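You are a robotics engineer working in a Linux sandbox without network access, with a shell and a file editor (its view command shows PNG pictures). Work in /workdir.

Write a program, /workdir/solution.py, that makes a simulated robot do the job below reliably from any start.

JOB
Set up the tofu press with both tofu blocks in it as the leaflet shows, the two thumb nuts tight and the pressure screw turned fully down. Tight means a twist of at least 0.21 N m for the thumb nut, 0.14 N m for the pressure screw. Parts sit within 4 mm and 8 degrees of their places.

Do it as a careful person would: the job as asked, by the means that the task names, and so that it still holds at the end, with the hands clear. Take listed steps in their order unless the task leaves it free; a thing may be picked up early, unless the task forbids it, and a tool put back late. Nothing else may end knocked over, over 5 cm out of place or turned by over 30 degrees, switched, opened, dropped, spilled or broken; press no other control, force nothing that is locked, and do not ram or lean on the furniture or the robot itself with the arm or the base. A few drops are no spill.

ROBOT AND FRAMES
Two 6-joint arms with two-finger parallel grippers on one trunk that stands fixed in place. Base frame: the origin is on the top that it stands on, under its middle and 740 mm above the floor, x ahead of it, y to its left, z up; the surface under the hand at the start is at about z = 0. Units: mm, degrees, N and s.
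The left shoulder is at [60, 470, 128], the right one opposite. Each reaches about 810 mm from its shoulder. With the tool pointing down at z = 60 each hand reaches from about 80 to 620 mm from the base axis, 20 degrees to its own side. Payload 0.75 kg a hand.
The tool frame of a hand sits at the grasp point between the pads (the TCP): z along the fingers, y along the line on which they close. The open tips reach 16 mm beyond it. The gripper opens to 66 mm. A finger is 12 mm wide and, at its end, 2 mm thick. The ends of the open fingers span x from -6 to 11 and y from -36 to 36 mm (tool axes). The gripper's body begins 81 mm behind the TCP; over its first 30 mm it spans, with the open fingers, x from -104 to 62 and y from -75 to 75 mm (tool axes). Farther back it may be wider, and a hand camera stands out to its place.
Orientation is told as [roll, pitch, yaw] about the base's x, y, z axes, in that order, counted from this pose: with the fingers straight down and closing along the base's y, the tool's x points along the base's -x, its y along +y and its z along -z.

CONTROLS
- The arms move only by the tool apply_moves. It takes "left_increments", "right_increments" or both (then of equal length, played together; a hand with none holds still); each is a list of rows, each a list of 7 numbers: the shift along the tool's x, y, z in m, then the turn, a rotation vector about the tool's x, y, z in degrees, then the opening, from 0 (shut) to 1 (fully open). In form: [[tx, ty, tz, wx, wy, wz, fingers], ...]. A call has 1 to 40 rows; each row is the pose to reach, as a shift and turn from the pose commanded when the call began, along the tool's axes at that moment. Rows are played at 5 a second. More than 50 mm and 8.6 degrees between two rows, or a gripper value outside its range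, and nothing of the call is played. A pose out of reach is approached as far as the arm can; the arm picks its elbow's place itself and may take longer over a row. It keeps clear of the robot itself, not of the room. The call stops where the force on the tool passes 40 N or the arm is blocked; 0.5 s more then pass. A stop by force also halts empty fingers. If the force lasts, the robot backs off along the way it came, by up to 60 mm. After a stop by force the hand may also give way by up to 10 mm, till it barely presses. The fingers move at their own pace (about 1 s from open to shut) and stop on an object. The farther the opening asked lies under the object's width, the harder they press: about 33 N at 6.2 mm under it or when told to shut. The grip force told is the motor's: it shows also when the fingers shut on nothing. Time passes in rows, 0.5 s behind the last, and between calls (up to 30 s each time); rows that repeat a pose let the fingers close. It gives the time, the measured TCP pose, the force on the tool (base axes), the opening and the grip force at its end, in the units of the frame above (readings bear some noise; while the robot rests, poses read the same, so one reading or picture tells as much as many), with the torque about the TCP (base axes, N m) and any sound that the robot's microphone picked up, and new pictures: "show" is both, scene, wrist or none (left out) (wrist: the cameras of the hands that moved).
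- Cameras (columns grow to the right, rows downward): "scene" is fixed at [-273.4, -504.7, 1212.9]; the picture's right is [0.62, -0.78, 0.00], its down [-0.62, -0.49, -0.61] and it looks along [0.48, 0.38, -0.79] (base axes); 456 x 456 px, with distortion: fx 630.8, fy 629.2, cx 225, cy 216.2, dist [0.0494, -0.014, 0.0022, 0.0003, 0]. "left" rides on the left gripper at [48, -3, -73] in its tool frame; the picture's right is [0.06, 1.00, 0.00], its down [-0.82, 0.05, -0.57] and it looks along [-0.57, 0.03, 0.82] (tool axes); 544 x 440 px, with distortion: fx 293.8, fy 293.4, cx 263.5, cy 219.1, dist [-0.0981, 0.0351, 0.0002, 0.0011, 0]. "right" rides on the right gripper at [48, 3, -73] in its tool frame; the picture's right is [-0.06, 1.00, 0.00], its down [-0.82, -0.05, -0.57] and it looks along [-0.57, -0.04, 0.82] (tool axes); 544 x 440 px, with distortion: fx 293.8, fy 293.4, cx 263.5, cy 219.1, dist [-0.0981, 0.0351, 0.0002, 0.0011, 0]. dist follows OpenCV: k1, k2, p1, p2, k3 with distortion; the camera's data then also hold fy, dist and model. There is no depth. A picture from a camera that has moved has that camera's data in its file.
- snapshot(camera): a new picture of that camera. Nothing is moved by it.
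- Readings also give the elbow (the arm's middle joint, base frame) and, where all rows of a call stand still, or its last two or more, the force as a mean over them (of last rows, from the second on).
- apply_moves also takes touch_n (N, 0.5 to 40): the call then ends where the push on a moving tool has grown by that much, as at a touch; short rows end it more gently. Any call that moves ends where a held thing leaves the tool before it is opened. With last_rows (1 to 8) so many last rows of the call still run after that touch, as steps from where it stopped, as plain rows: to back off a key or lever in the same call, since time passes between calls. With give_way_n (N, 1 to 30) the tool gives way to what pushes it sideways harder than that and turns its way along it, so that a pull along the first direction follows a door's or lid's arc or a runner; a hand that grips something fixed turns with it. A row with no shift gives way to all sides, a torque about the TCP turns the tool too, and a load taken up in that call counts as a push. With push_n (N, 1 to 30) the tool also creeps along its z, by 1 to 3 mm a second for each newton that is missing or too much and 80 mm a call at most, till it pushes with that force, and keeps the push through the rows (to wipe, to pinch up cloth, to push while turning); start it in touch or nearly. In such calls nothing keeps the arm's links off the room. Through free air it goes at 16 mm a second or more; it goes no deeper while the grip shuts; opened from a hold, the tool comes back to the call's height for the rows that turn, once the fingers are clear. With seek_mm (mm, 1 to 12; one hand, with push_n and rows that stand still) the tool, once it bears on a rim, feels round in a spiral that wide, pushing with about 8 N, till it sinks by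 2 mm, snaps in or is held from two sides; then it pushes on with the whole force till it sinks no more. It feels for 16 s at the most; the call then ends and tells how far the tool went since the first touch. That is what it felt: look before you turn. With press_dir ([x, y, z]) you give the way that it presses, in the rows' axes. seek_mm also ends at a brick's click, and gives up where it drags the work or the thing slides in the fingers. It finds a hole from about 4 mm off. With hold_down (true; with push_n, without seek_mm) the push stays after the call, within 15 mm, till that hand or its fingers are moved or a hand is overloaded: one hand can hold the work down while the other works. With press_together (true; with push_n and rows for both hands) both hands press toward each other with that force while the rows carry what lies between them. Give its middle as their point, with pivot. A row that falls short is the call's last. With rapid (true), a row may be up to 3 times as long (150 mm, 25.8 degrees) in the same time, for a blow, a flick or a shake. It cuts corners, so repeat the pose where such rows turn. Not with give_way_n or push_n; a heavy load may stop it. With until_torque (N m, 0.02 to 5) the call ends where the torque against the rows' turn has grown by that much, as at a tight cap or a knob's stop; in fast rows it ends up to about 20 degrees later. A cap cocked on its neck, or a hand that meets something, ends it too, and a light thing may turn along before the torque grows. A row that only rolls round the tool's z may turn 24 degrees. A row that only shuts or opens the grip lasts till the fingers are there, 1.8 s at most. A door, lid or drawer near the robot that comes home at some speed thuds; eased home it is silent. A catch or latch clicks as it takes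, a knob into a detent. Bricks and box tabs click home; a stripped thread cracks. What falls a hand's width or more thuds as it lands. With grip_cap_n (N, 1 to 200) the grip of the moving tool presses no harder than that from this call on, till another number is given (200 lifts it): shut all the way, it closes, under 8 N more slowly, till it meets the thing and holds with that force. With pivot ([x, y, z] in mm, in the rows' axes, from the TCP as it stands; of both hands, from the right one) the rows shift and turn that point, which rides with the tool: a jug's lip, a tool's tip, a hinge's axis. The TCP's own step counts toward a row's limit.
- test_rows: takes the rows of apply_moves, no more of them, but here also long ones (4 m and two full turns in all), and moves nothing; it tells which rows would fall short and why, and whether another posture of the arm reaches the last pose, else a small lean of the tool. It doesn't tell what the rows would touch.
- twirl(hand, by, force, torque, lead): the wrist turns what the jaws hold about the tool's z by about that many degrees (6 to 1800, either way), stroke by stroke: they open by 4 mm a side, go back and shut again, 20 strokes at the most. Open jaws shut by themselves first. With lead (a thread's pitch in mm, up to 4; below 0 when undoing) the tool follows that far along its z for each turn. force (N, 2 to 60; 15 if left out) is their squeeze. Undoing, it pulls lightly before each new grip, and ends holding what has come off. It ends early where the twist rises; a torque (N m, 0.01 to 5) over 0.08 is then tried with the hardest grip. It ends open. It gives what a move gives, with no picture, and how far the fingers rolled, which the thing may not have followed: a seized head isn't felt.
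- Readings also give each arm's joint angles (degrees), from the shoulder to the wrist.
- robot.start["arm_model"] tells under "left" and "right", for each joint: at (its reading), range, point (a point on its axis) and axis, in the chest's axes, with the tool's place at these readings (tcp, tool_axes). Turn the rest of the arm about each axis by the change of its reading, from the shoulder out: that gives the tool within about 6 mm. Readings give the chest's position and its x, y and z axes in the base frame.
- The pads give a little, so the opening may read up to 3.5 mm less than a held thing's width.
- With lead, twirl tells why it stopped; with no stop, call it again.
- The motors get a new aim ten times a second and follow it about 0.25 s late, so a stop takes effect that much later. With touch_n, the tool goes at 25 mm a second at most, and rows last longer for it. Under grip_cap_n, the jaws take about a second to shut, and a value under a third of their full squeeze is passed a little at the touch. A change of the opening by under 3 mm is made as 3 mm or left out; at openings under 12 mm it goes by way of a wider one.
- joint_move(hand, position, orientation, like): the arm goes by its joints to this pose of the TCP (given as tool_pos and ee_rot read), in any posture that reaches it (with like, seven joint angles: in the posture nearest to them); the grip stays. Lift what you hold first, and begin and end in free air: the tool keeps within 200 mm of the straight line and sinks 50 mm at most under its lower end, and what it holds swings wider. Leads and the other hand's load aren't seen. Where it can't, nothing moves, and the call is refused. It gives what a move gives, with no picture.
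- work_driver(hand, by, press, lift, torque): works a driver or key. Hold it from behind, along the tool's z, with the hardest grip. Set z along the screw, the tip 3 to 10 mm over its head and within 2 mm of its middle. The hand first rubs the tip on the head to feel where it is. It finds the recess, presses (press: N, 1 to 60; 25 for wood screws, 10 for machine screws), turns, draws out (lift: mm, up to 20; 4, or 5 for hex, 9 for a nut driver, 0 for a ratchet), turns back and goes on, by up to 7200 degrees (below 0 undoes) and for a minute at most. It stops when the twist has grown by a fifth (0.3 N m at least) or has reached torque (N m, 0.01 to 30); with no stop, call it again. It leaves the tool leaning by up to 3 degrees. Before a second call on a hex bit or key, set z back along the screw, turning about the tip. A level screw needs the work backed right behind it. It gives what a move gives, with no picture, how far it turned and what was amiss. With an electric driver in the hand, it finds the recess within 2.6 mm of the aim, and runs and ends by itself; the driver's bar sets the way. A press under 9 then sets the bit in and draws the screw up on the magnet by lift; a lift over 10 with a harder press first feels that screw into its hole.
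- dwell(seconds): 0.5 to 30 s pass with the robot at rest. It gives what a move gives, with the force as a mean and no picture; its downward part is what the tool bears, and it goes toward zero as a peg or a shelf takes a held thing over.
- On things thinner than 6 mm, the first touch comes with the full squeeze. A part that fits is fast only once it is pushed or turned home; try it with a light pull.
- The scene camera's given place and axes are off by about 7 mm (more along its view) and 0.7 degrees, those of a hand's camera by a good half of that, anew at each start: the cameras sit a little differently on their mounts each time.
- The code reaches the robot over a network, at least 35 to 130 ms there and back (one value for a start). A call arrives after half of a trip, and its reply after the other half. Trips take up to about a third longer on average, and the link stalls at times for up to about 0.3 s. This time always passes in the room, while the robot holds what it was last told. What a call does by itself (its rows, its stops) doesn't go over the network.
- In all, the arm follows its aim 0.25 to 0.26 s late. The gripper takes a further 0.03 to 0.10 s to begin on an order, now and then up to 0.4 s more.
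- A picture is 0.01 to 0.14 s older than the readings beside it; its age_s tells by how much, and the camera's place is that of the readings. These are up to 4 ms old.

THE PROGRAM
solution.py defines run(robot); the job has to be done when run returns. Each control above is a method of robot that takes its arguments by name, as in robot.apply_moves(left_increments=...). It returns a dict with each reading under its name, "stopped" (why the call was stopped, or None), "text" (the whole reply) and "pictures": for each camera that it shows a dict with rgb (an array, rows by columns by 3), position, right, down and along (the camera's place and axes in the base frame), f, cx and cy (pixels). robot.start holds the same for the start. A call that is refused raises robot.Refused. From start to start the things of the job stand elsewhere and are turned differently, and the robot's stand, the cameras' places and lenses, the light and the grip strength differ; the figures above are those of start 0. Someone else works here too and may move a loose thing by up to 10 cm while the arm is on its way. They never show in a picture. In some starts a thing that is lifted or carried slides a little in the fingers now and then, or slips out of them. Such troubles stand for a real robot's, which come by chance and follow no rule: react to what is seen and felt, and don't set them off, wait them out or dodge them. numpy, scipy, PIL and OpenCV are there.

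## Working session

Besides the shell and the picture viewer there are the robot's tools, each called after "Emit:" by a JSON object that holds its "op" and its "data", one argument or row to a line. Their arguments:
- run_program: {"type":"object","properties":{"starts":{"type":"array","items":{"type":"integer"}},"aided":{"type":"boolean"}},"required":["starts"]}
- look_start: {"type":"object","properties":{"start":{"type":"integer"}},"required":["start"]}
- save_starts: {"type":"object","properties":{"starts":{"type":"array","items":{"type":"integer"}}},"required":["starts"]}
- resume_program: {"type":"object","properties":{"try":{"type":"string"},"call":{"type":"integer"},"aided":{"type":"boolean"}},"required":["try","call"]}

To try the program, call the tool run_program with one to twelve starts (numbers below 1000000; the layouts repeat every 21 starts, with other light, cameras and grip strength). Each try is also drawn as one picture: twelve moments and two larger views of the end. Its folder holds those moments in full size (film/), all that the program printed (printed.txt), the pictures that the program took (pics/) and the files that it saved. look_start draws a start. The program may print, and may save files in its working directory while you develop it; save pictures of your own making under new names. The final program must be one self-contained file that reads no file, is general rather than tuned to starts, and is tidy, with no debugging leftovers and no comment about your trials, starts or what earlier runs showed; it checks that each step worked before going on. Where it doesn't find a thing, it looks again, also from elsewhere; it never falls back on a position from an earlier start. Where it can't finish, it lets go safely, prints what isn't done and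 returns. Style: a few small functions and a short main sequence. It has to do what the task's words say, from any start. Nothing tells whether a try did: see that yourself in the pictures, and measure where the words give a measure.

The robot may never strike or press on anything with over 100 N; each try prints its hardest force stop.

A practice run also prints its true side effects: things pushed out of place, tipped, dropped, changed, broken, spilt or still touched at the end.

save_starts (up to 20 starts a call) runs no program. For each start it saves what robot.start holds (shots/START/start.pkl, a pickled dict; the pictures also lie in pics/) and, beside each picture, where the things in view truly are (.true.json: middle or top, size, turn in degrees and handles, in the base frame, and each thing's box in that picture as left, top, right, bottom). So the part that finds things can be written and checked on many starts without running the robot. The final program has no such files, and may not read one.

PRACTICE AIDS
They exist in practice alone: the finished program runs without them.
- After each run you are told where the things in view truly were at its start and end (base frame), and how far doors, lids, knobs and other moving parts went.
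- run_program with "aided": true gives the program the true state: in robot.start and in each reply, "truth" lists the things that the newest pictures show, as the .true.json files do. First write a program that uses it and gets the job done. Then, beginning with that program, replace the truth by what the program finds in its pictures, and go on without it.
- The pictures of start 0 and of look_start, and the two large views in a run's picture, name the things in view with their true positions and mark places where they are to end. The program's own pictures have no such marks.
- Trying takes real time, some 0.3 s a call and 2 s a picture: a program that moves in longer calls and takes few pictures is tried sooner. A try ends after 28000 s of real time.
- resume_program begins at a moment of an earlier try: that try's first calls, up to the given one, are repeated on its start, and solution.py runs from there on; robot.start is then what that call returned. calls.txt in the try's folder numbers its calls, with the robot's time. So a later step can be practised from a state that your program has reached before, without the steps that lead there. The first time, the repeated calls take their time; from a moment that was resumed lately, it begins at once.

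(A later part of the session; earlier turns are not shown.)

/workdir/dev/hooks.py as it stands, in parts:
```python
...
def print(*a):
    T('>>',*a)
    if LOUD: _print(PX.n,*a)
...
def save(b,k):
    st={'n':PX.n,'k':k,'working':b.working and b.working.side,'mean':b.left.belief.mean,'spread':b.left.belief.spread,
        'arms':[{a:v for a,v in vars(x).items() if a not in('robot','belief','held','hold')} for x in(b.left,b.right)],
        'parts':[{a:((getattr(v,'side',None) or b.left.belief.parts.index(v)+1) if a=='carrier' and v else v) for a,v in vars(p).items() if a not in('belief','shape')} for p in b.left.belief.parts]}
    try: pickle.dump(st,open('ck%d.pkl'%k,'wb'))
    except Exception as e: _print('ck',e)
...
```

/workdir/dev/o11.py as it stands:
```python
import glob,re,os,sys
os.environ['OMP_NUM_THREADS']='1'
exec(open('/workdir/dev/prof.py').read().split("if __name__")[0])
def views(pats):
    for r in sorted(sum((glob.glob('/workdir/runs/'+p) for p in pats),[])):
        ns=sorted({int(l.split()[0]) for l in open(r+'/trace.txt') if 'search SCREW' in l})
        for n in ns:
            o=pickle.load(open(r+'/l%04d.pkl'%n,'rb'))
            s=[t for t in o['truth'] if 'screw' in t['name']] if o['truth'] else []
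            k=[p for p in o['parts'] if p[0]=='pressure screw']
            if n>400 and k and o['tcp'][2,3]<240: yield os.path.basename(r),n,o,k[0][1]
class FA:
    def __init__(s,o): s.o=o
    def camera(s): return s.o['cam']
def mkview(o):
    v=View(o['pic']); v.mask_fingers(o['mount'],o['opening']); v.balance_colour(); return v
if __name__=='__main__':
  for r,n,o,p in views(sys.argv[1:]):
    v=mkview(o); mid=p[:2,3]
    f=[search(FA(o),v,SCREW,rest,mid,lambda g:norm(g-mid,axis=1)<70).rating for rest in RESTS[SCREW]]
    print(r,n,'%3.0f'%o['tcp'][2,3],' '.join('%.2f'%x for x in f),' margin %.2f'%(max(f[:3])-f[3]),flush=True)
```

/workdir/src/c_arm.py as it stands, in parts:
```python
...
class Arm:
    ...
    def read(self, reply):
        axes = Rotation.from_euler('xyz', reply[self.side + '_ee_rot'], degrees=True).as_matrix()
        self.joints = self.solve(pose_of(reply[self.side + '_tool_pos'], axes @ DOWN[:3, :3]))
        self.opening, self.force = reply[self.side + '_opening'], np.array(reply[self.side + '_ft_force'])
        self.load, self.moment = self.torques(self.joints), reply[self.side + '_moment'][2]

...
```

Emit:
{"op": "run_program", "data": {
  "starts": [4001,4002,4003,4004,4005,4006,4007,4008,4009,4010,4011,4012]
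}}

```text
start 4001: the program ran to its end; ended at 1246 s after 863 calls; force stops 0; side effects: none; picture: runs/074_start4001/film.png
truly, at the start (base frame, mm): tofu press base middle [341.0, -15.0, 71.0], turned -40.0 degrees; drip pan middle [261.0, 309.0, 14.0], turned -94.0 degrees; tofu mold middle [364.0, 302.0, 35.0], turned -94.0 degrees; tofu block middle [481.0, 349.0, 24.0], turned 179.0 degrees; tofu block middle [455.0, 250.0, 24.0], turned -94.0 degrees; pressing plate middle [263.0, -300.0, 19.0], turned -90.0 degrees; cross bar middle [343.0, -293.0, 12.0], turned -88.0 degrees; nylon washer middle [431.0, -230.0, 15.0], turned -90.0 degrees; nylon washer middle [431.0, -290.0, 15.0], turned -90.0 degrees; thumb nut middle [230.0, -392.0, 12.0], turned -138.0 degrees; thumb nut middle [494.0, -400.0, 12.0], turned -51.0 degrees; pressure screw middle [404.0, -358.0, 33.0], turned -124.0 degrees; beige prep tray middle [366.0, -300.0, 15.0], turned -90.0 degrees; blue prep tray middle [355.0, 292.0, 6.0], turned -94.0 degrees; tofu press leaflet middle [643.0, -32.0, 133.0], turned -89.0 degrees
truly, at the end (base frame, mm): tofu press base middle [234.0, -28.0, 71.0], turned -8.0 degrees; drip pan middle [235.0, -29.0, 32.0], turned -8.0 degrees; tofu mold middle [235.0, -28.0, 57.0], turned -8.0 degrees; tofu block middle [210.0, -24.0, 54.0], turned 172.0 degrees; tofu block middle [261.0, -32.0, 54.0], turned 172.0 degrees; pressing plate middle [235.0, -27.0, 89.0], turned -8.0 degrees; cross bar middle [234.0, -28.0, 120.0], turned 172.0 degrees; thumb nut middle [143.0, -15.0, 140.0], turned -79.0 degrees; thumb nut middle [325.0, -41.0, 140.0], turned -5.0 degrees; pressure screw middle [234.0, -28.0, 133.0],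 turned -42.0 degrees; napkin middle [322.0, 514.0, 17.0], its own corners [[263.0, 577.0, 1.0], [244.0, 437.0, 1.0], [401.0, 448.0, 1.0], [384.0, 594.0, 1.0]], 25% lying open; blue prep tray middle [355.0, 292.0, 6.0], turned -94.0 degrees; beige prep tray middle [366.0, -300.0, 15.0], turned -90.0 degrees; chopstick cup middle [336.0, 798.0, 50.0], turned -90.0 degrees
first tofu block: the tofu block is no longer there
pressing plate: the right arm was stopped: stopped in row 5 (right hand): the held thing left the tool; the commanded pose is now the measured one
The thumb nut is down and has borne 0.35 N m.
The thumb nut is down and has borne 0.35 N m.
The pressure screw is down and has borne 0.47 N m.
The tofu press is set up.

start 4002: the program ran to its end; ended at 1262 s after 880 calls; force stops 0; side effects: none; picture: runs/074_start4002/film.png
truly, at the start (base frame, mm): tofu press base middle [315.0, 93.0, 71.0], turned -58.0 degrees; drip pan middle [261.0, 399.0, 14.0], turned -89.0 degrees; tofu mold middle [364.0, 401.0, 35.0], turned -89.0 degrees; tofu block middle [471.0, 412.0, 24.0], turned -53.0 degrees; tofu block middle [395.0, 306.0, 24.0], turned -87.0 degrees; pressing plate middle [259.0, -215.0, 19.0], turned -89.0 degrees; cross bar middle [329.0, -214.0, 12.0], turned -89.0 degrees; nylon washer middle [426.0, -143.0, 15.0], turned -89.0 degrees; nylon washer middle [426.0, -203.0, 15.0], turned -89.0 degrees; thumb nut middle [482.0, -166.0, 12.0], turned -27.0 degrees; thumb nut middle [484.0, -241.0, 12.0], turned -36.0 degrees; pressure screw middle [483.0, -95.0, 24.0], turned 172.0 degrees; beige prep tray middle [362.0, -214.0, 15.0], turned -89.0 degrees; blue prep tray middle [356.0, 391.0, 6.0], turned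 -89.0 degrees; tofu press leaflet middle [641.0, 139.0, 133.0], turned -90.0 degrees
truly, at the end (base frame, mm): tofu press base middle [226.0, -22.0, 71.0], turned -5.0 degrees; drip pan middle [226.0, -23.0, 32.0], turned 176.0 degrees; tofu mold middle [226.0, -23.0, 57.0], turned -5.0 degrees; tofu block middle [253.0, -24.0, 54.0], turned 175.0 degrees; tofu block middle [200.0, -21.0, 54.0], turned -4.0 degrees; pressing plate middle [226.0, -22.0, 89.0], turned -4.0 degrees; cross bar middle [225.0, -22.0, 120.0], turned 175.0 degrees; nylon washer middle [318.0, -30.0, 130.0], turned 0.0 degrees; thumb nut middle [134.0, -15.0, 140.0], turned -62.0 degrees; thumb nut middle [317.0, -30.0, 140.0], turned -46.0 degrees; pressure screw middle [225.0, -22.0, 133.0], turned -104.0 degrees; blue prep tray middle [356.0, 391.0, 6.0], turned -89.0 degrees; napkin middle [322.0, 614.0, 17.0], its own corners [[263.0, 677.0, 1.0], [244.0, 537.0, 1.0], [401.0, 548.0, 1.0], [384.0, 694.0, 1.0]], 25% lying open; beige prep tray middle [362.0, -216.0, 15.0], turned -89.0 degrees
first nut: the thumb nut is no longer there
The thumb nut is down and has borne 0.34 N m.
The thumb nut is down and has borne 0.43 N m.
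The pressure screw is down and has borne 0.73 N m.
The tofu press is set up.

start 4003: the program ran to its end; ended at 1253 s after 877 calls; force stops 0; side effects: none; picture: runs/074_start4003/film.png
truly, at the start (base frame, mm): tofu press base middle [251.0, -7.0, 71.0], turned 46.0 degrees; drip pan middle [200.0, 284.0, 14.0], turned -91.0 degrees; tofu mold middle [303.0, 283.0, 35.0], turned -91.0 degrees; tofu block middle [399.0, 326.0, 24.0], turned -91.0 degrees; tofu block middle [408.0, 247.0, 24.0], turned 50.0 degrees; pressing plate middle [213.0, -300.0, 19.0], turned -90.0 degrees; cross bar middle [283.0, -300.0, 12.0], turned -90.0 degrees; nylon washer middle [381.0, -230.0, 15.0], turned -90.0 degrees; nylon washer middle [381.0, -290.0, 15.0], turned -90.0 degrees; thumb nut middle [430.0, -211.0, 12.0], turned 94.0 degrees; thumb nut middle [433.0, -383.0, 12.0], turned 66.0 degrees; pressure screw middle [113.0, -168.0, 20.0], turned 159.0 degrees; beige prep tray middle [316.0, -300.0, 15.0], turned -90.0 degrees; blue prep tray middle [295.0, 273.0, 6.0], turned -91.0 degrees; tofu press leaflet middle [586.0, 0.0, 133.0], turned -90.0 degrees
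truly, at the end (base frame, mm): tofu press base middle [223.0, -19.0, 71.0], turned -5.0 degrees; drip pan middle [223.0, -20.0, 32.0], turned -5.0 degrees; tofu mold middle [223.0, -20.0, 57.0], turned -5.0 degrees; tofu block middle [198.0, -20.0, 54.0], turned -5.0 degrees; tofu block middle [249.0, -23.0, 54.0], turned -5.0 degrees; pressing plate middle [224.0, -19.0, 89.0], turned -5.0 degrees; cross bar middle [222.0, -19.0, 120.0], turned 175.0 degrees; nylon washer middle [314.0, -27.0, 130.0], turned -9.0 degrees; thumb nut middle [131.0, -12.0, 140.0], turned 92.0 degrees; thumb nut middle [315.0, -26.0, 140.0], turned 160.0 degrees; pressure screw middle [222.0, -19.0, 133.0], turned 121.0 degrees; napkin middle [272.0, 514.0, 17.0], its own corners [[213.0, 577.0, 1.0], [194.0, 437.0, 1.0], [351.0, 448.0, 1.0], [334.0, 594.0, 1.0]], 25% lying open; beige prep tray middle [316.0, -300.0, 15.0], turned -90.0 degrees; blue prep tray middle [295.0, 273.0, 6.0], turned -91.0 degrees; bamboo peg middle [197.0, 775.0, 52.0], turned -90.0 degrees; bamboo peg middle [153.0, 775.0, 52.0], turned -90.0 degrees
mold: the mold is no longer there
The thumb nut is down and has borne 0.40 N m.
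The thumb nut is down and has borne 0.40 N m.
The pressure screw is down and has borne 0.53 N m.
The tofu press is set up.

start 4004: the program ran to its end; ended at 1236 s after 845 calls; force stops 0; side effects: none; picture: runs/074_start4004/film.png
truly, at the start (base frame, mm): tofu press base middle [311.0, 70.0, 71.0], turned 7.0 degrees; drip pan middle [263.0, 312.0, 14.0], turned -92.0 degrees; tofu mold middle [366.0, 309.0, 35.0], turned -92.0 degrees; tofu block middle [462.0, 350.0, 24.0], turned -92.0 degrees; tofu block middle [466.0, 226.0, 24.0], turned 82.0 degrees; pressing plate middle [255.0, -335.0, 19.0], turned -104.0 degrees; cross bar middle [325.0, -300.0, 12.0], turned -87.0 degrees; nylon washer middle [419.0, -225.0, 15.0], turned -87.0 degrees; nylon washer middle [422.0, -284.0, 15.0], turned -87.0 degrees; thumb nut middle [375.0, -302.0, 12.0], turned 105.0 degrees; thumb nut middle [475.0, -282.0, 12.0], turned -87.0 degrees; pressure screw middle [271.0, -232.0, 18.0], turned -49.0 degrees; blue prep tray middle [357.0, 299.0, 6.0], turned -92.0 degrees; beige prep tray middle [358.0, -298.0, 15.0], turned -87.0 degrees; tofu press leaflet middle [640.0, -7.0, 133.0], turned -91.0 degrees
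truly, at the end (base frame, mm): tofu press base middle [237.0, -27.0, 71.0], turned -6.0 degrees; drip pan middle [236.0, -27.0, 32.0], turned -7.0 degrees; tofu mold middle [237.0, -27.0, 57.0], turned -7.0 degrees; tofu block middle [210.0, -23.0, 54.0], turned -7.0 degrees; tofu block middle [261.0, -29.0, 54.0], turned -7.0 degrees; pressing plate middle [237.0, -27.0, 89.0], turned -6.0 degrees; cross bar middle [237.0, -26.0, 120.0], turned 174.0 degrees; thumb nut middle [328.0, -37.0, 140.0], turned 138.0 degrees; thumb nut middle [145.0, -17.0, 140.0], turned 26.0 degrees; pressure screw middle [237.0, -26.0, 133.0], turned -60.0 degrees; napkin middle [322.0, 514.0, 17.0], its own corners [[263.0, 577.0, 1.0], [244.0, 437.0, 1.0], [401.0, 448.0, 1.0], [384.0, 594.0, 1.0]], 25% lying open; blue prep tray middle [357.0, 299.0, 6.0], turned -92.0 degrees; beige prep tray middle [358.0, -298.0, 15.0], turned -87.0 degrees; bamboo peg middle [247.0, 775.0, 52.0], turned -90.0 degrees; bamboo peg middle [203.0, 775.0, 52.0], turned -90.0 degrees; bamboo peg middle [159.0, 775.0, 52.0], turned -90.0 degrees
drip pan: the drip pan is no longer there
The thumb nut is down and has borne 0.39 N m.
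The thumb nut is down and has borne 0.40 N m.
The pressure screw is down and has borne 0.60 N m.
The tofu press is set up.

start 4005: the program ran to its end; ended at 1248 s after 891 calls; force stops 0; side effects: none; picture: runs/074_start4005/film.png
truly, at the start (base frame, mm): tofu press base middle [312.0, 59.0, 71.0], turned -17.0 degrees; drip pan middle [221.0, 310.0, 14.0], turned -90.0 degrees; tofu mold middle [337.0, 274.0, 35.0], turned 89.0 degrees; tofu block middle [419.0, 355.0, 24.0], turned -90.0 degrees; tofu block middle [419.0, 265.0, 24.0], turned -90.0 degrees; pressing plate middle [213.0, -300.0, 19.0], turned -90.0 degrees; cross bar middle [283.0, -300.0, 12.0], turned -90.0 degrees; nylon washer middle [381.0, -230.0, 15.0], turned -90.0 degrees; nylon washer middle [381.0, -290.0, 15.0], turned -90.0 degrees; thumb nut middle [445.0, -211.0, 12.0], turned -116.0 degrees; thumb nut middle [442.0, -383.0, 12.0], turned 92.0 degrees; pressure screw middle [166.0, -201.0, 24.0], turned 143.0 degrees; beige prep tray middle [316.0, -300.0, 15.0], turned -90.0 degrees; blue prep tray middle [316.0, 300.0, 6.0], turned -90.0 degrees; tofu press leaflet middle [586.0, 0.0, 133.0], turned -90.0 degrees
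truly, at the end (base frame, mm): tofu press base middle [247.0, -26.0, 71.0], turned -8.0 degrees; drip pan middle [247.0, -25.0, 32.0], turned -8.0 degrees; tofu mold middle [247.0, -26.0, 57.0], turned 173.0 degrees; tofu block middle [221.0, -22.0, 54.0], turned -8.0 degrees; tofu block middle [272.0, -28.0, 54.0], turned 173.0 degrees; pressing plate middle [247.0, -25.0, 89.0], turned -7.0 degrees; cross bar middle [247.0, -25.0, 120.0], turned 173.0 degrees; thumb nut middle [338.0, -38.0, 140.0], turned -149.0 degrees; thumb nut middle [156.0, -14.0, 140.0], turned 140.0 degrees; pressure screw middle [247.0, -25.0, 133.0], turned -146.0 degrees; napkin middle [272.0, 514.0, 17.0], its own corners [[213.0, 577.0, 1.0], [194.0, 437.0, 1.0], [351.0, 448.0, 1.0], [334.0, 594.0, 1.0]], 25% lying open; blue prep tray middle [316.0, 300.0, 6.0], turned -90.0 degrees; beige prep tray middle [316.0, -300.0, 15.0], turned -90.0 degrees; chopstick cup middle [286.0, 798.0, 50.0], turned -90.0 degrees
mold: the mold does not sit right
second tofu block: the fingers shut to 42 mm on the tofu block
second tofu block: the fingers shut to 43 mm on the tofu block
The thumb nut is down and has borne 0.40 N m.
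The thumb nut is down and has borne 0.44 N m.
The pressure screw is down and has borne 0.57 N m.
The tofu press is set up.

start 4006: the program ran to its end; ended at 1222 s after 850 calls; force stops 0; side effects: none; picture: runs/074_start4006/film.png
truly, at the start (base frame, mm): tofu press base middle [324.0, 73.0, 71.0], turned -172.0 degrees; drip pan middle [264.0, 332.0, 14.0], turned -91.0 degrees; tofu mold middle [367.0, 330.0, 35.0], turned -91.0 degrees; tofu block middle [462.0, 373.0, 24.0], turned -91.0 degrees; tofu block middle [461.0, 283.0, 24.0], turned -91.0 degrees; pressing plate middle [263.0, -250.0, 19.0], turned -90.0 degrees; cross bar middle [333.0, -250.0, 12.0], turned -90.0 degrees; nylon washer middle [431.0, -180.0, 15.0], turned -90.0 degrees; nylon washer middle [431.0, -240.0, 15.0], turned -90.0 degrees; thumb nut middle [484.0, -180.0, 12.0], turned -90.0 degrees; thumb nut middle [236.0, -153.0, 12.0], turned -98.0 degrees; pressure screw middle [457.0, -379.0, 24.0], turned -96.0 degrees; blue prep tray middle [358.0, 320.0, 6.0], turned -91.0 degrees; beige prep tray middle [366.0, -250.0, 15.0], turned -90.0 degrees; tofu press leaflet middle [642.0, 64.0, 133.0], turned -89.0 degrees; napkin middle [322.0, 564.0, 17.0], its own corners [[263.0, 627.0, 1.0], [244.0, 487.0, 1.0], [401.0, 498.0, 1.0], [384.0, 644.0, 1.0]], 25% lying open
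truly, at the end (base frame, mm): tofu press base middle [239.0, -14.0, 71.0], turned 176.0 degrees; drip pan middle [238.0, -15.0, 32.0], turned -4.0 degrees; tofu mold middle [239.0, -15.0, 57.0], turned -3.0 degrees; tofu block middle [265.0, -16.0, 54.0], turned 177.0 degrees; tofu block middle [212.0, -16.0, 54.0], turned -3.0 degrees; pressing plate middle [240.0, -15.0, 89.0], turned -4.0 degrees; cross bar middle [239.0, -13.0, 120.0], turned 176.0 degrees; thumb nut middle [331.0, -20.0, 140.0], turned -172.0 degrees; thumb nut middle [147.0, -8.0, 140.0], turned -41.0 degrees; pressure screw middle [239.0, -13.0, 133.0], turned -1.0 degrees; napkin middle [322.0, 564.0, 17.0], its own corners [[263.0, 627.0, 1.0], [244.0, 487.0, 1.0], [401.0, 498.0, 1.0], [384.0, 644.0, 1.0]], 25% lying open; blue prep tray middle [358.0, 320.0, 6.0], turned -91.0 degrees; beige prep tray middle [366.0, -250.0, 15.0], turned -90.0 degrees
The thumb nut is down and has borne 0.36 N m.
The thumb nut is down and has borne 0.42 N m.
pressure screw: the pressure screw is no longer there
pressure screw: the pressure screw is no longer there
The pressure screw is down and has borne 0.73 N m.
The tofu press is set up.

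start 4007: the program ran to its end; ended at 1229 s after 874 calls; force stops 0; side effects: none; picture: runs/074_start4007/film.png
truly, at the start (base frame, mm): tofu press base middle [349.0, 15.0, 71.0], turned -136.0 degrees; drip pan middle [252.0, 301.0, 14.0], turned -88.0 degrees; tofu mold middle [355.0, 305.0, 35.0], turned -88.0 degrees; tofu block middle [452.0, 315.0, 24.0], turned 168.0 degrees; tofu block middle [446.0, 227.0, 24.0], turned -28.0 degrees; pressing plate middle [261.0, -291.0, 19.0], turned -92.0 degrees; cross bar middle [331.0, -293.0, 12.0], turned -92.0 degrees; nylon washer middle [432.0, -227.0, 15.0], turned -92.0 degrees; nylon washer middle [429.0, -286.0, 15.0], turned -92.0 degrees; thumb nut middle [490.0, -206.0, 12.0], turned -11.0 degrees; thumb nut middle [482.0, -288.0, 12.0], turned -92.0 degrees; pressure screw middle [495.0, -349.0, 24.0], turned -20.0 degrees; blue prep tray middle [348.0, 295.0, 6.0], turned -88.0 degrees; beige prep tray middle [364.0, -294.0, 15.0], turned -92.0 degrees; tofu press leaflet middle [636.0, 0.0, 133.0], turned -90.0 degrees
truly, at the end (base frame, mm): tofu press base middle [246.0, -24.0, 71.0], turned 173.0 degrees; drip pan middle [245.0, -24.0, 32.0], turned -8.0 degrees; tofu mold middle [244.0, -23.0, 57.0], turned -8.0 degrees; tofu block middle [219.0, -19.0, 54.0], turned 172.0 degrees; tofu block middle [269.0, -26.0, 54.0], turned 172.0 degrees; pressing plate middle [244.0, -23.0, 89.0], turned -8.0 degrees; cross bar middle [245.0, -23.0, 120.0], turned 173.0 degrees; thumb nut middle [337.0, -36.0, 140.0], turned -132.0 degrees; thumb nut middle [155.0, -12.0, 140.0], turned -154.0 degrees; pressure screw middle [245.0, -23.0, 133.0], turned -105.0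 degrees; napkin middle [322.0, 514.0, 17.0], its own corners [[263.0, 577.0, 1.0], [244.0, 437.0, 1.0], [401.0, 448.0, 1.0], [384.0, 594.0, 1.0]], 25% lying open; blue prep tray middle [348.0, 295.0, 6.0], turned -88.0 degrees; beige prep tray middle [364.0, -294.0, 15.0], turned -92.0 degrees; bamboo peg middle [247.0, 775.0, 52.0], turned -90.0 degrees; chopstick cup middle [336.0, 798.0, 50.0], turned -90.0 degrees
The thumb nut is down and has borne 0.37 N m.
The thumb nut is down and has borne 0.34 N m.
The pressure screw is down and has borne 0.84 N m.
The tofu press is set up.

start 4008: the program ran to its end; ended at 1278 s after 912 calls; force stops 0; side effects: none; picture: runs/074_start4008/film.png
truly, at the start (base frame, mm): tofu press base middle [295.0, 59.0, 71.0], turned 158.0 degrees; drip pan middle [247.0, 314.0, 14.0], turned -90.0 degrees; tofu mold middle [350.0, 314.0, 35.0], turned -90.0 degrees; tofu block middle [448.0, 309.0, 24.0], turned 80.0 degrees; tofu block middle [440.0, 234.0, 24.0], turned -87.0 degrees; pressing plate middle [258.0, -300.0, 19.0], turned -92.0 degrees; cross bar middle [328.0, -303.0, 12.0], turned -92.0 degrees; nylon washer middle [428.0, -237.0, 15.0], turned -92.0 degrees; nylon washer middle [426.0, -296.0, 15.0], turned -92.0 degrees; thumb nut middle [379.0, -206.0, 12.0], turned -17.0 degrees; thumb nut middle [495.0, -395.0, 12.0], turned -29.0 degrees; pressure screw middle [473.0, -316.0, 24.0], turned -122.0 degrees; beige prep tray middle [361.0, -304.0, 15.0], turned -92.0 degrees; blue prep tray middle [342.0, 304.0, 6.0], turned -90.0 degrees; tofu press leaflet middle [642.0, 17.0, 133.0], turned -89.0 degrees
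truly, at the end (base frame, mm): tofu press base middle [238.0, -25.0, 71.0], turned 173.0 degrees; drip pan middle [238.0, -25.0, 32.0], turned -8.0 degrees; tofu mold middle [237.0, -25.0, 57.0], turned -7.0 degrees; tofu block middle [263.0, -30.0, 54.0], turned -7.0 degrees; tofu block middle [211.0, -22.0, 54.0], turned -7.0 degrees; pressing plate middle [237.0, -25.0, 89.0], turned -7.0 degrees; cross bar middle [237.0, -25.0, 120.0], turned 173.0 degrees; thumb nut middle [329.0, -37.0, 140.0], turned 12.0 degrees; thumb nut middle [146.0, -13.0, 140.0], turned 25.0 degrees; pressure screw middle [237.0, -25.0, 133.0], turned -128.0 degrees; napkin middle [322.0, 514.0, 17.0], its own corners [[263.0, 577.0, 1.0], [244.0, 437.0, 1.0], [401.0, 448.0, 1.0], [384.0, 594.0, 1.0]], 25% lying open; blue prep tray middle [342.0, 304.0, 6.0], turned -90.0 degrees; beige prep tray middle [360.0, -304.0, 15.0], turned -92.0 degrees; bamboo peg middle [247.0, 775.0, 52.0], turned -90.0 degrees; bamboo peg middle [203.0, 775.0, 52.0], turned -90.0 degrees; bamboo peg middle [159.0, 775.0, 52.0], turned -90.0 degrees
first tofu block: the tofu block is no longer there
The thumb nut is down and has borne 0.43 N m.
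The thumb nut is down and has borne 0.37 N m.
The pressure screw is down and has borne 0.74 N m.
The tofu press is set up.

start 4009: the program ran to its end; ended at 1170 s after 827 calls; force stops 0; side effects: none; picture: runs/074_start4009/film.png
truly, at the start (base frame, mm): tofu press base middle [334.0, -3.0, 71.0], turned -89.0 degrees; drip pan middle [249.0, 301.0, 14.0], turned -91.0 degrees; tofu mold middle [352.0, 299.0, 35.0], turned -91.0 degrees; tofu block middle [466.0, 351.0, 24.0], turned 163.0 degrees; tofu block middle [446.0, 238.0, 24.0], turned -88.0 degrees; pressing plate middle [253.0, -247.0, 19.0], turned -82.0 degrees; cross bar middle [335.0, -300.0, 12.0], turned -90.0 degrees; nylon washer middle [433.0, -230.0, 15.0], turned -90.0 degrees; nylon washer middle [433.0, -290.0, 15.0], turned -90.0 degrees; thumb nut middle [486.0, -230.0, 12.0], turned -90.0 degrees; thumb nut middle [389.0, -265.0, 12.0], turned 68.0 degrees; pressure screw middle [283.0, -367.0, 24.0], turned 89.0 degrees; blue prep tray middle [344.0, 289.0, 6.0], turned -91.0 degrees; beige prep tray middle [368.0, -300.0, 15.0], turned -90.0 degrees; tofu press leaflet middle [644.0, 30.0, 133.0], turned -88.0 degrees
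truly, at the end (base frame, mm): tofu press base middle [248.0, -25.0, 71.0], turned -9.0 degrees; drip pan middle [247.0, -25.0, 32.0], turned -10.0 degrees; tofu mold middle [247.0, -25.0, 57.0], turned -10.0 degrees; tofu block middle [222.0, -21.0, 54.0], turned 170.0 degrees; tofu block middle [272.0, -31.0, 54.0], turned 170.0 degrees; pressing plate middle [247.0, -24.0, 89.0], turned -10.0 degrees; cross bar middle [248.0, -25.0, 120.0], turned 171.0 degrees; nylon washer middle [339.0, -40.0, 130.0], turned -16.0 degrees; nylon washer middle [157.0, -10.0, 130.0], turned -28.0 degrees; thumb nut middle [157.0, -10.0, 140.0], turned -134.0 degrees; thumb nut middle [338.0, -40.0, 140.0], turned 113.0 degrees; pressure screw middle [248.0, -25.0, 133.0], turned -140.0 degrees; napkin middle [322.0, 514.0, 17.0], its own corners [[263.0, 577.0, 1.0], [244.0, 437.0, 1.0], [401.0, 448.0, 1.0], [384.0, 594.0, 1.0]], 25% lying open; blue prep tray middle [344.0, 289.0, 6.0], turned -91.0 degrees; beige prep tray middle [368.0, -300.0, 15.0], turned -90.0 degrees; bamboo peg middle [247.0, 775.0, 52.0], turned -90.0 degrees
The thumb nut is down and has borne 0.37 N m.
The thumb nut is down and has borne 0.39 N m.
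The pressure screw is down and has borne 0.81 N m.
The tofu press is set up.

start 4010: the program ran to its end; ended at 1380 s after 902 calls; force stops 0; side effects: none; picture: runs/074_start4010/film.png
truly, at the start (base frame, mm): tofu press base middle [300.0, 27.0, 71.0], turned 106.0 degrees; drip pan middle [271.0, 310.0, 14.0], turned -90.0 degrees; tofu mold middle [374.0, 310.0, 35.0], turned -90.0 degrees; tofu block middle [455.0, 339.0, 24.0], turned 23.0 degrees; tofu block middle [469.0, 265.0, 24.0], turned -90.0 degrees; pressing plate middle [256.0, -295.0, 19.0], turned -93.0 degrees; cross bar middle [326.0, -299.0, 12.0], turned -93.0 degrees; nylon washer middle [428.0, -235.0, 15.0], turned -93.0 degrees; nylon washer middle [424.0, -294.0, 15.0], turned -93.0 degrees; thumb nut middle [237.0, -200.0, 12.0], turned 33.0 degrees; thumb nut middle [236.0, -395.0, 12.0], turned 126.0 degrees; pressure screw middle [386.0, -393.0, 24.0], turned -52.0 degrees; beige prep tray middle [359.0, -301.0, 15.0], turned -93.0 degrees; blue prep tray middle [366.0, 300.0, 6.0], turned -90.0 degrees; tofu press leaflet middle [636.0, 0.0, 133.0], turned -90.0 degrees; napkin middle [322.0, 514.0, 17.0], its own corners [[263.0, 577.0, 1.0], [244.0, 437.0, 1.0], [401.0, 448.0, 1.0], [384.0, 594.0, 1.0]], 25% lying open
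truly, at the end (base frame, mm): tofu press base middle [235.0, -21.0, 71.0], turned 171.0 degrees; drip pan middle [235.0, -22.0, 32.0], turned -9.0 degrees; tofu mold middle [234.0, -20.0, 57.0], turned -10.0 degrees; tofu block middle [259.0, -25.0, 54.0], turned -10.0 degrees; tofu block middle [208.0, -15.0, 54.0], turned -10.0 degrees; pressing plate middle [234.0, -20.0, 89.0], turned -10.0 degrees; cross bar middle [234.0, -21.0, 120.0], turned 171.0 degrees; thumb nut middle [325.0, -35.0, 140.0], turned 54.0 degrees; thumb nut middle [144.0, -6.0, 140.0], turned 175.0 degrees; pressure screw middle [234.0, -21.0, 133.0], turned -140.0 degrees; napkin middle [322.0, 514.0, 17.0], its own corners [[263.0, 577.0, 1.0], [244.0, 437.0, 1.0], [401.0, 448.0, 1.0], [384.0, 594.0, 1.0]], 25% lying open; blue prep tray middle [366.0, 300.0, 6.0], turned -90.0 degrees; beige prep tray middle [359.0, -301.0, 15.0], turned -93.0 degrees; chopstick cup middle [336.0, 798.0, 50.0], turned -90.0 degrees
The thumb nut is down and has borne 0.34 N m.
The thumb nut is down and has borne 0.36 N m.
The pressure screw is down and has borne 0.68 N m.
The tofu press is set up.

start 4011: the program ran to its end; ended at 1375 s after 890 calls; force stops 0; side effects: none; picture: runs/074_start4011/film.png
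truly, at the start (base frame, mm): tofu press base middle [290.0, 47.0, 71.0], turned -14.0 degrees; drip pan middle [257.0, 359.0, 14.0], turned 81.0 degrees; tofu mold middle [366.0, 327.0, 35.0], turned -90.0 degrees; tofu block middle [461.0, 371.0, 24.0], turned -90.0 degrees; tofu block middle [471.0, 295.0, 24.0], turned -139.0 degrees; pressing plate middle [263.0, -250.0, 19.0], turned -90.0 degrees; cross bar middle [333.0, -250.0, 12.0], turned -90.0 degrees; nylon washer middle [431.0, -180.0, 15.0], turned -90.0 degrees; nylon washer middle [431.0, -240.0, 15.0], turned -90.0 degrees; thumb nut middle [497.0, -170.0, 12.0], turned 57.0 degrees; thumb nut middle [385.0, -218.0, 12.0], turned 11.0 degrees; pressure screw middle [513.0, -337.0, 24.0], turned 29.0 degrees; beige prep tray middle [366.0, -250.0, 15.0], turned -90.0 degrees; blue prep tray middle [358.0, 317.0, 6.0], turned -90.0 degrees; tofu press leaflet middle [641.0, -16.0, 133.0], turned -91.0 degrees
truly, at the end (base frame, mm): tofu press base middle [246.0, -18.0, 71.0], turned -5.0 degrees; drip pan middle [246.0, -18.0, 32.0], turned -4.0 degrees; tofu mold middle [246.0, -18.0, 57.0], turned -5.0 degrees; tofu block middle [273.0, -21.0, 54.0], turned 175.0 degrees; tofu block middle [221.0, -15.0, 54.0], turned -5.0 degrees; pressing plate middle [247.0, -18.0, 89.0], turned -5.0 degrees; cross bar middle [247.0, -18.0, 120.0], turned 175.0 degrees; thumb nut middle [154.0, -10.0, 140.0], turned -41.0 degrees; thumb nut middle [338.0, -25.0, 140.0], turned 57.0 degrees; pressure screw middle [247.0, -18.0, 133.0], turned -102.0 degrees; napkin middle [322.0, 564.0, 17.0], its own corners [[263.0, 627.0, 1.0], [244.0, 487.0, 1.0], [401.0, 498.0, 1.0], [384.0, 644.0, 1.0]], 25%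 lying open; blue prep tray middle [358.0, 317.0, 6.0], turned -90.0 degrees; beige prep tray middle [366.0, -250.0, 15.0], turned -90.0 degrees
The thumb nut is down and has borne 0.35 N m.
The thumb nut is down and has borne 0.39 N m.
pressure screw: the right arm was stopped: stopped in row 5 (right hand): the held thing left the tool; the commanded pose is now the measured one
The pressure screw is down and has borne 0.87 N m.
The tofu press is set up.

start 4012: the program ran to its end; ended at 1245 s after 887 calls; force stops 0; side effects: none; picture: runs/074_start4012/film.png
truly, at the start (base frame, mm): tofu press base middle [340.0, 75.0, 71.0], turned -12.0 degrees; drip pan middle [263.0, 399.0, 14.0], turned -94.0 degrees; tofu mold middle [366.0, 416.0, 35.0], turned -94.0 degrees; tofu block middle [355.0, 303.0, 24.0], turned 139.0 degrees; tofu block middle [458.0, 341.0, 24.0], turned -94.0 degrees; pressing plate middle [250.0, -147.0, 19.0], turned -78.0 degrees; cross bar middle [326.0, -201.0, 12.0], turned -89.0 degrees; nylon washer middle [423.0, -129.0, 15.0], turned -89.0 degrees; nylon washer middle [424.0, -189.0, 15.0], turned -89.0 degrees; thumb nut middle [377.0, -181.0, 12.0], turned 116.0 degrees; thumb nut middle [275.0, -237.0, 12.0], turned 100.0 degrees; pressure screw middle [386.0, -313.0, 24.0], turned -99.0 degrees; beige prep tray middle [359.0, -200.0, 15.0], turned -89.0 degrees; blue prep tray middle [358.0, 383.0, 6.0], turned -94.0 degrees; tofu press leaflet middle [643.0, 184.0, 133.0], turned -88.0 degrees
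truly, at the end (base frame, mm): tofu press base middle [238.0, -19.0, 71.0], turned -5.0 degrees; drip pan middle [237.0, -19.0, 32.0], turned 175.0 degrees; tofu mold middle [237.0, -19.0, 57.0], turned -6.0 degrees; tofu block middle [262.0, -21.0, 54.0], turned -5.0 degrees; tofu block middle [211.0, -17.0, 54.0], turned -6.0 degrees; pressing plate middle [237.0, -19.0, 89.0], turned -6.0 degrees; cross bar middle [238.0, -18.0, 120.0], turned 175.0 degrees; thumb nut middle [330.0, -26.0, 140.0], turned 137.0 degrees; thumb nut middle [146.0, -11.0, 140.0], turned 119.0 degrees; pressure screw middle [238.0, -18.0, 133.0], turned -154.0 degrees; blue prep tray middle [358.0, 383.0, 6.0], turned -94.0 degrees; napkin middle [322.0, 614.0, 17.0], its own corners [[263.0, 677.0, 1.0], [244.0, 537.0, 1.0], [401.0, 548.0, 1.0], [384.0, 694.0, 1.0]], 25% lying open; beige prep tray middle [359.0, -213.0, 15.0], turned -88.0 degrees
cross bar: the right arm was stopped: stopped in row 5 (right hand): the held thing left the tool; the commanded pose is now the measured one
The thumb nut is down and has borne 0.36 N m.
The thumb nut is down and has borne 0.35 N m.
The pressure screw is down and has borne 0.62 N m.
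The tofu press is set up.
```

```bash
cd /workdir; ls runs/074_start4005/pics | grep png | tr '\n' ' ' | cut -c1-900; echo; grep -n snapshot runs/074_start4005/calls.txt | awk '{print $1,$2}' | sed 's/^[0-9]*://' | head -75 | tr '\n' ';'; ls runs/074_start4005/film
```

```text
000_left.png 000_right.png 000_scene.png 004_left.png 007_left.png 010_left.png 012_left.png 032_left.png 035_left.png 058_left.png 060_left.png 063_left.png 066_left.png 069_left.png 079_left.png 083_left.png 089_left.png 095_left.png 101_left.png 105_left.png 107_left.png 118_left.png 122_left.png 127_left.png 138_left.png 144_left.png 150_left.png 151_left.png 154_left.png 156_left.png 168_left.png 171_left.png 179_left.png 188_left.png 193_left.png 197_left.png 199_left.png 210_left.png 213_left.png 220_left.png 238_left.png 241_left.png 243_left.png 259_left.png 260_left.png 262_left.png 265_left.png 267_left.png 281_left.png 282_left.png 285_left.png 288_left.png 290_left.png 301_left.png 304_left.png 309_left.png 327_left.png 332_right.png 334_right.png 336_right.png 338_right.png 341_right.png 344_right.png 346_right.png 350_right.png 352_right.png 362_right.png 365_right.png 372

3 7.3;5 12.9;7 19.8;9 23.3;25 45.7;27 48.8;46 71.1;48 75.5;50 88.9;53 92.9;55 94.2;64 102.9;67 109.7;73 114.9;78 119.2;83 124.9;86 130.7;88 132.2;98 142.2;101 147.8;106 152.1;116 161.0;121 166.8;126 175.1;127 175.4;130 180.0;132 181.6;143 192.6;146 194.3;153 200.4;161 207.6;166 214.5;169 220.3;171 221.8;181 232.7;184 239.7;190 245.3;207 262.2;210 266.7;212 268.2;226 287.5;227 288.0;229 291.6;232 299.1;234 300.6;247 318.4;248 319.0;250 322.7;253 331.3;255 332.7;265 343.1;268 349.3;273 353.8;290 370.8;294 385.6;296 387.2;298 392.4;300 400.0;302 403.5;304 425.0;306 437.4;309 452.6;311 454.4;321 465.0;324 471.2;330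 477.0;337 483.9;342 489.4;345 493.5;347 495.1;357 505.8;360 512.4;366 517.7;377 527.7;382 534.1;00_0s.png
01_37s.png
02_94s.png
03_138s.png
04_196s.png
05_303s.png
06_425s.png
07_659s.png
08_771s.png
09_909s.png
10_1122s.png
11_1248s.png
```

View /workdir/runs/074_start4005/film.png

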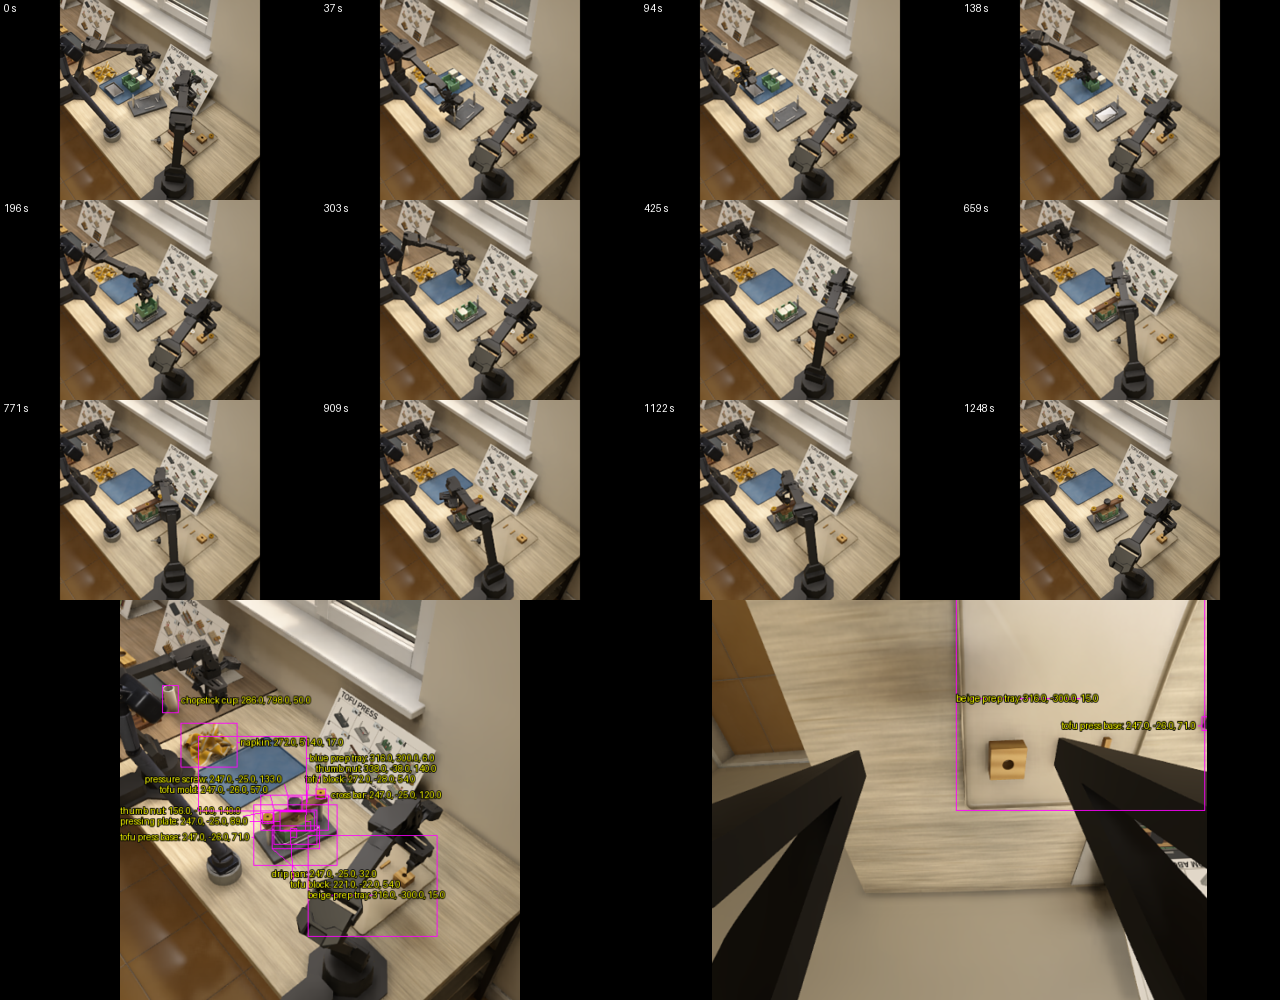

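```bash
cd /workdir; python3 - <<'E'
from PIL import Image, ImageDraw
ns=[58,60,241,243,259,260,262,265,267,281,282,285,288,290,301]
M=Image.new('RGB',(408*5,330*3))
for i,n in enumerate(ns):
    im=Image.open('runs/074_start4005/pics/%03d_left.png'%n).convert('RGB').resize((408,330),Image.LANCZOS)
    ImageDraw.Draw(im).text((4,4),str(n),fill=(255,255,0)); M.paste(im,(408*(i%5),330*(i//5)))
M.save('dev/m1.png')
E
```

```text
(no output)
```

View /workdir/dev/m1.png

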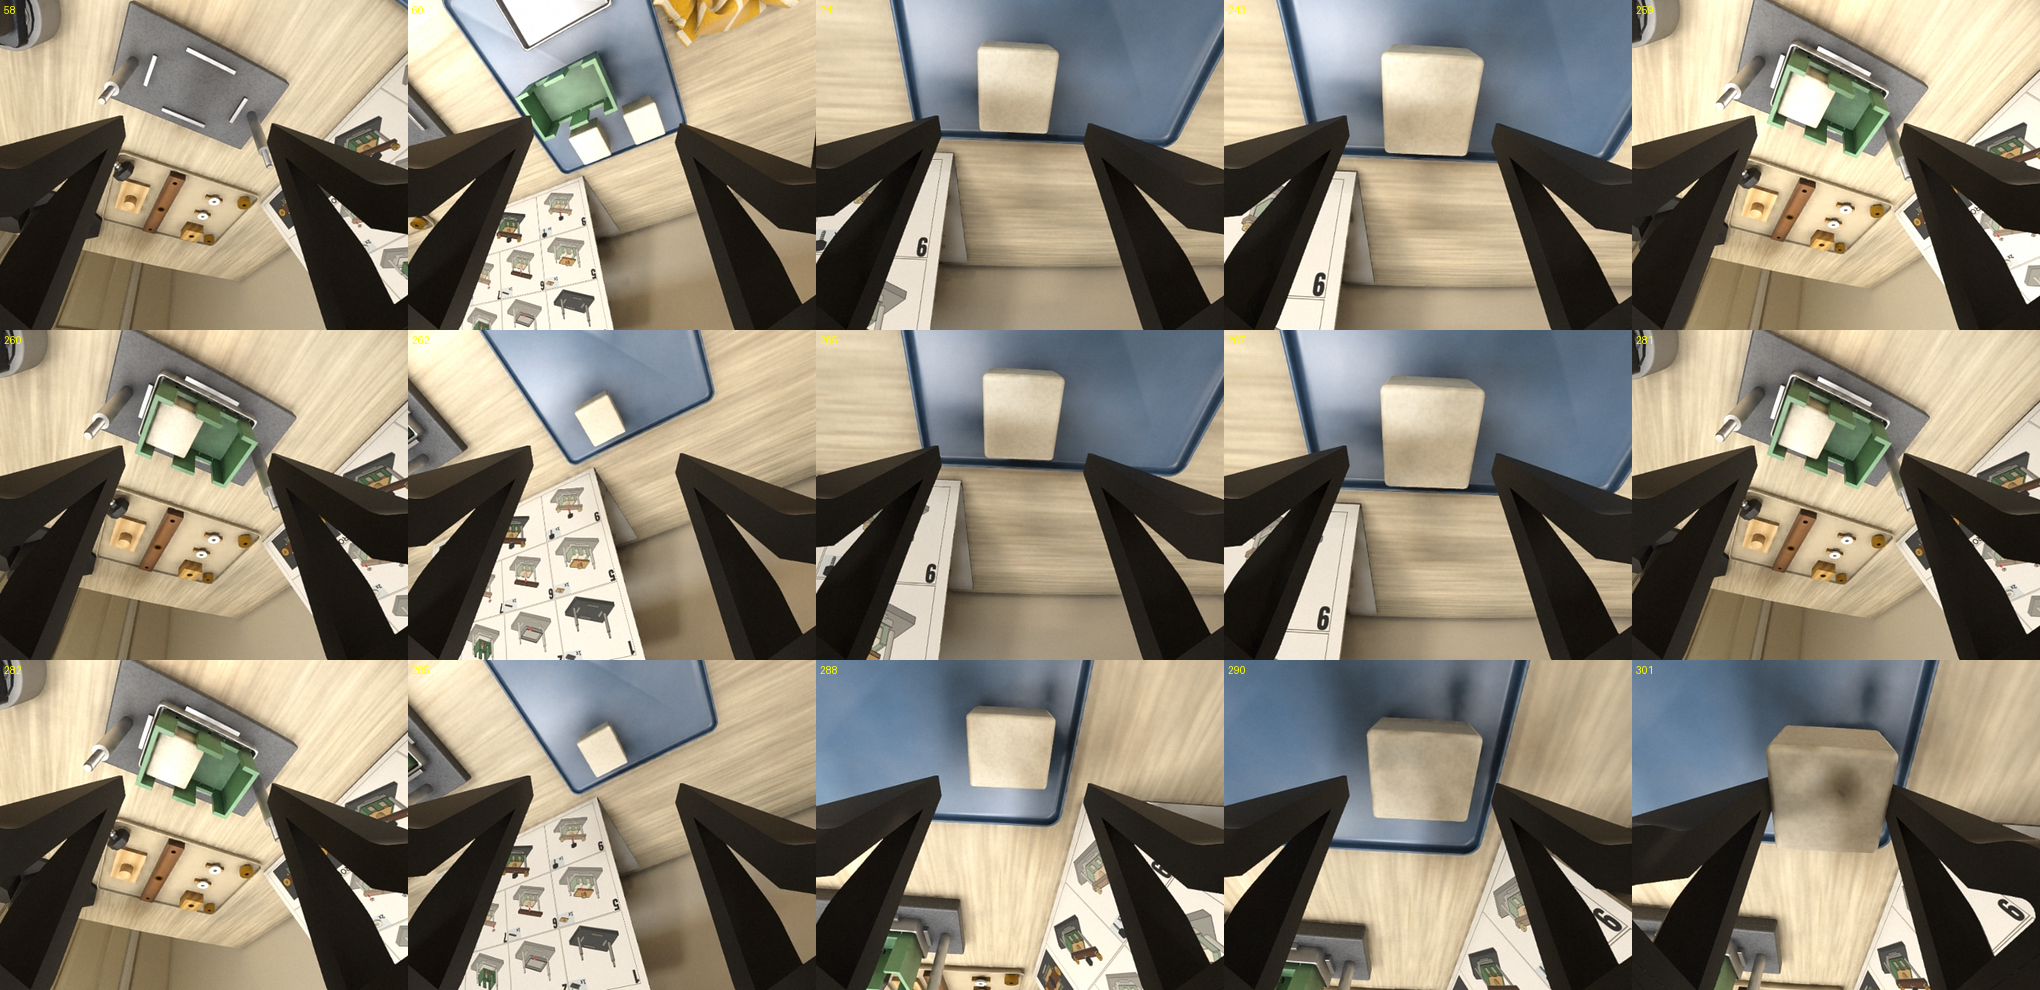

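```bash
cd /workdir; grep -l "on the tofu block" runs/*/trace.txt runs/*/printed.txt 2>/dev/null | xargs -r grep -H "on the tofu block" | cut -c1-130; python3 - <<'E'
import glob,re,numpy as np
A=[];B=[];C=[]
for d in sum((glob.glob('/workdir/runs/%s_start*'%a) for a in '052 062 064 065 066 068 072 073'.split()),[]):
    L=open(d+'/trace.txt').read().split('\n')
    for i,l in enumerate(L):
        if "'grip_cap_n': 3.3" in l:
            op=lambda s:float(s.split(' op ')[1].split()[0])
            A.append(op(L[i+1])); j=i+2
            seq=[]
            for m in L[i+2:i+140]:
                if '>> off' in m or 'stopped' in m: break
                if ' op ' in m:
                    if op(m)>54: break
                    seq.append(op(m))
            if seq: B.append(min(seq))
print(len(A),'first squeeze',np.percentile(A,[0,1,5,50,95,99,100]),'least while carried',np.percentile(B,[0,1,5,50,100]))
E
sed -n 1,40p dev/o13.py
```

```text
runs/014_start0/trace.txt:141 >> first tofu block: the fingers shut to 61 mm on the tofu block
runs/016_start0/trace.txt:235 >> first tofu block: the fingers shut to 64 mm on the tofu block
runs/016_start1/trace.txt:287 >> first tofu block: the fingers shut to 63 mm on the tofu block
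runs/017_start0/trace.txt:195 >> second tofu block: the fingers shut to 63 mm on the tofu block
runs/017_start0/trace.txt:220 >> second tofu block: the fingers shut to 61 mm on the tofu block
runs/038_start3/trace.txt:196 >> first tofu block: the fingers shut to 61 mm on the tofu block
runs/038_start3/trace.txt:215 >> first tofu block: the fingers shut to 65 mm on the tofu block
runs/039_start3/trace.txt:187 >> second tofu block: the fingers shut to 44 mm on the tofu block
runs/039_start3/trace.txt:206 >> second tofu block: the fingers shut to 45 mm on the tofu block
runs/043_start0/trace.txt:224 >> second tofu block: the fingers shut to 66 mm on the tofu block
runs/043_start0/trace.txt:243 >> second tofu block: the fingers shut to 64 mm on the tofu block
runs/043_start0/trace.txt:261 >> second tofu block: the fingers shut to 63 mm on the tofu block
runs/043_start0/trace.txt:280 >> second tofu block: the fingers shut to 62 mm on the tofu block
runs/043_start5/trace.txt:223 >> second tofu block: the fingers shut to 64 mm on the tofu block
runs/043_start5/trace.txt:253 >> second tofu block: the fingers shut to 64 mm on the tofu block
runs/043_start5/trace.txt:272 >> second tofu block: the fingers shut to 63 mm on the tofu block
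runs/043_start9/trace.txt:177 >> second tofu block: the fingers shut to 42 mm on the tofu block
runs/043_start9/trace.txt:194 >> second tofu block: the fingers shut to 43 mm on the tofu block
runs/043_start9/trace.txt:210 >> second tofu block: the fingers shut to 41 mm on the tofu block
runs/043_start9/trace.txt:226 >> second tofu block: the fingers shut to 43 mm on the tofu block
runs/043_start9/trace.txt:242 >> second tofu block: the fingers shut to 41 mm on the tofu block
runs/052_start149/trace.txt:686 >> first tofu block: the fingers shut to 66 mm on the tofu block
runs/063_start133/trace.txt:186 >> second tofu block: the fingers shut to 0 mm on the tofu block
runs/066_start277/trace.txt:186 >> first tofu block: the fingers shut to 0 mm on the tofu block
runs/009_start0/printed.txt:<run_path>.Failed: the fingers shut to 46 mm on the tofu block
runs/074_start4005/printed.txt:second tofu block: the fingers shut to 42 mm on the tofu block
runs/074_start4005/printed.txt:second tofu block: the fingers shut to 43 mm on the tofu block
204 first squeeze [ 0.    44.909 46.115 48.8   50.2   50.5   65.8  ] least while carried [12.    44.995 45.9   48.3   50.4  ]
exec(open('/workdir/dev/o11.py').read().split("if __name__=='__main__':\n  for")[0])
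V=[Rest(twist(z=9, ry=180), [0], (4, 4, 2.5, 1, 1, 1), 60, .07),
   Rest(twist(z=11, ry=180), [0], (4, 4, 3.5, 10, 10, 1), 60, .07),
   Rest(twist(z=13, ry=168), range(0,360,45), (4, 4, 3.5, 7, 7, 1), 60, .07)]
for r,n,o,p in views(sys.argv[1:]):
    v=mkview(o); mid=p[:2,3]
    t=[t.get('tilt') for t in o['truth'] if t['name']=='pressure screw']
    f=[search(FA(o),v,SCREW,rest,mid,lambda g:norm(g-mid,axis=1)<70).rating for rest in RESTS[SCREW][:3]]
    u=[search(FA(o),v,SCREW,rest,mid,lambda g:norm(g-mid,axis=1)<70).rating for rest in V]
    print(r,n,t,'%3.0f'%o['tcp'][2,3],'%.2f |'%max(f),' '.join('%.2f'%x for x in u),' margin',' '.join('%.2f'%(max(f)-x) for x in u),flush=True)
```

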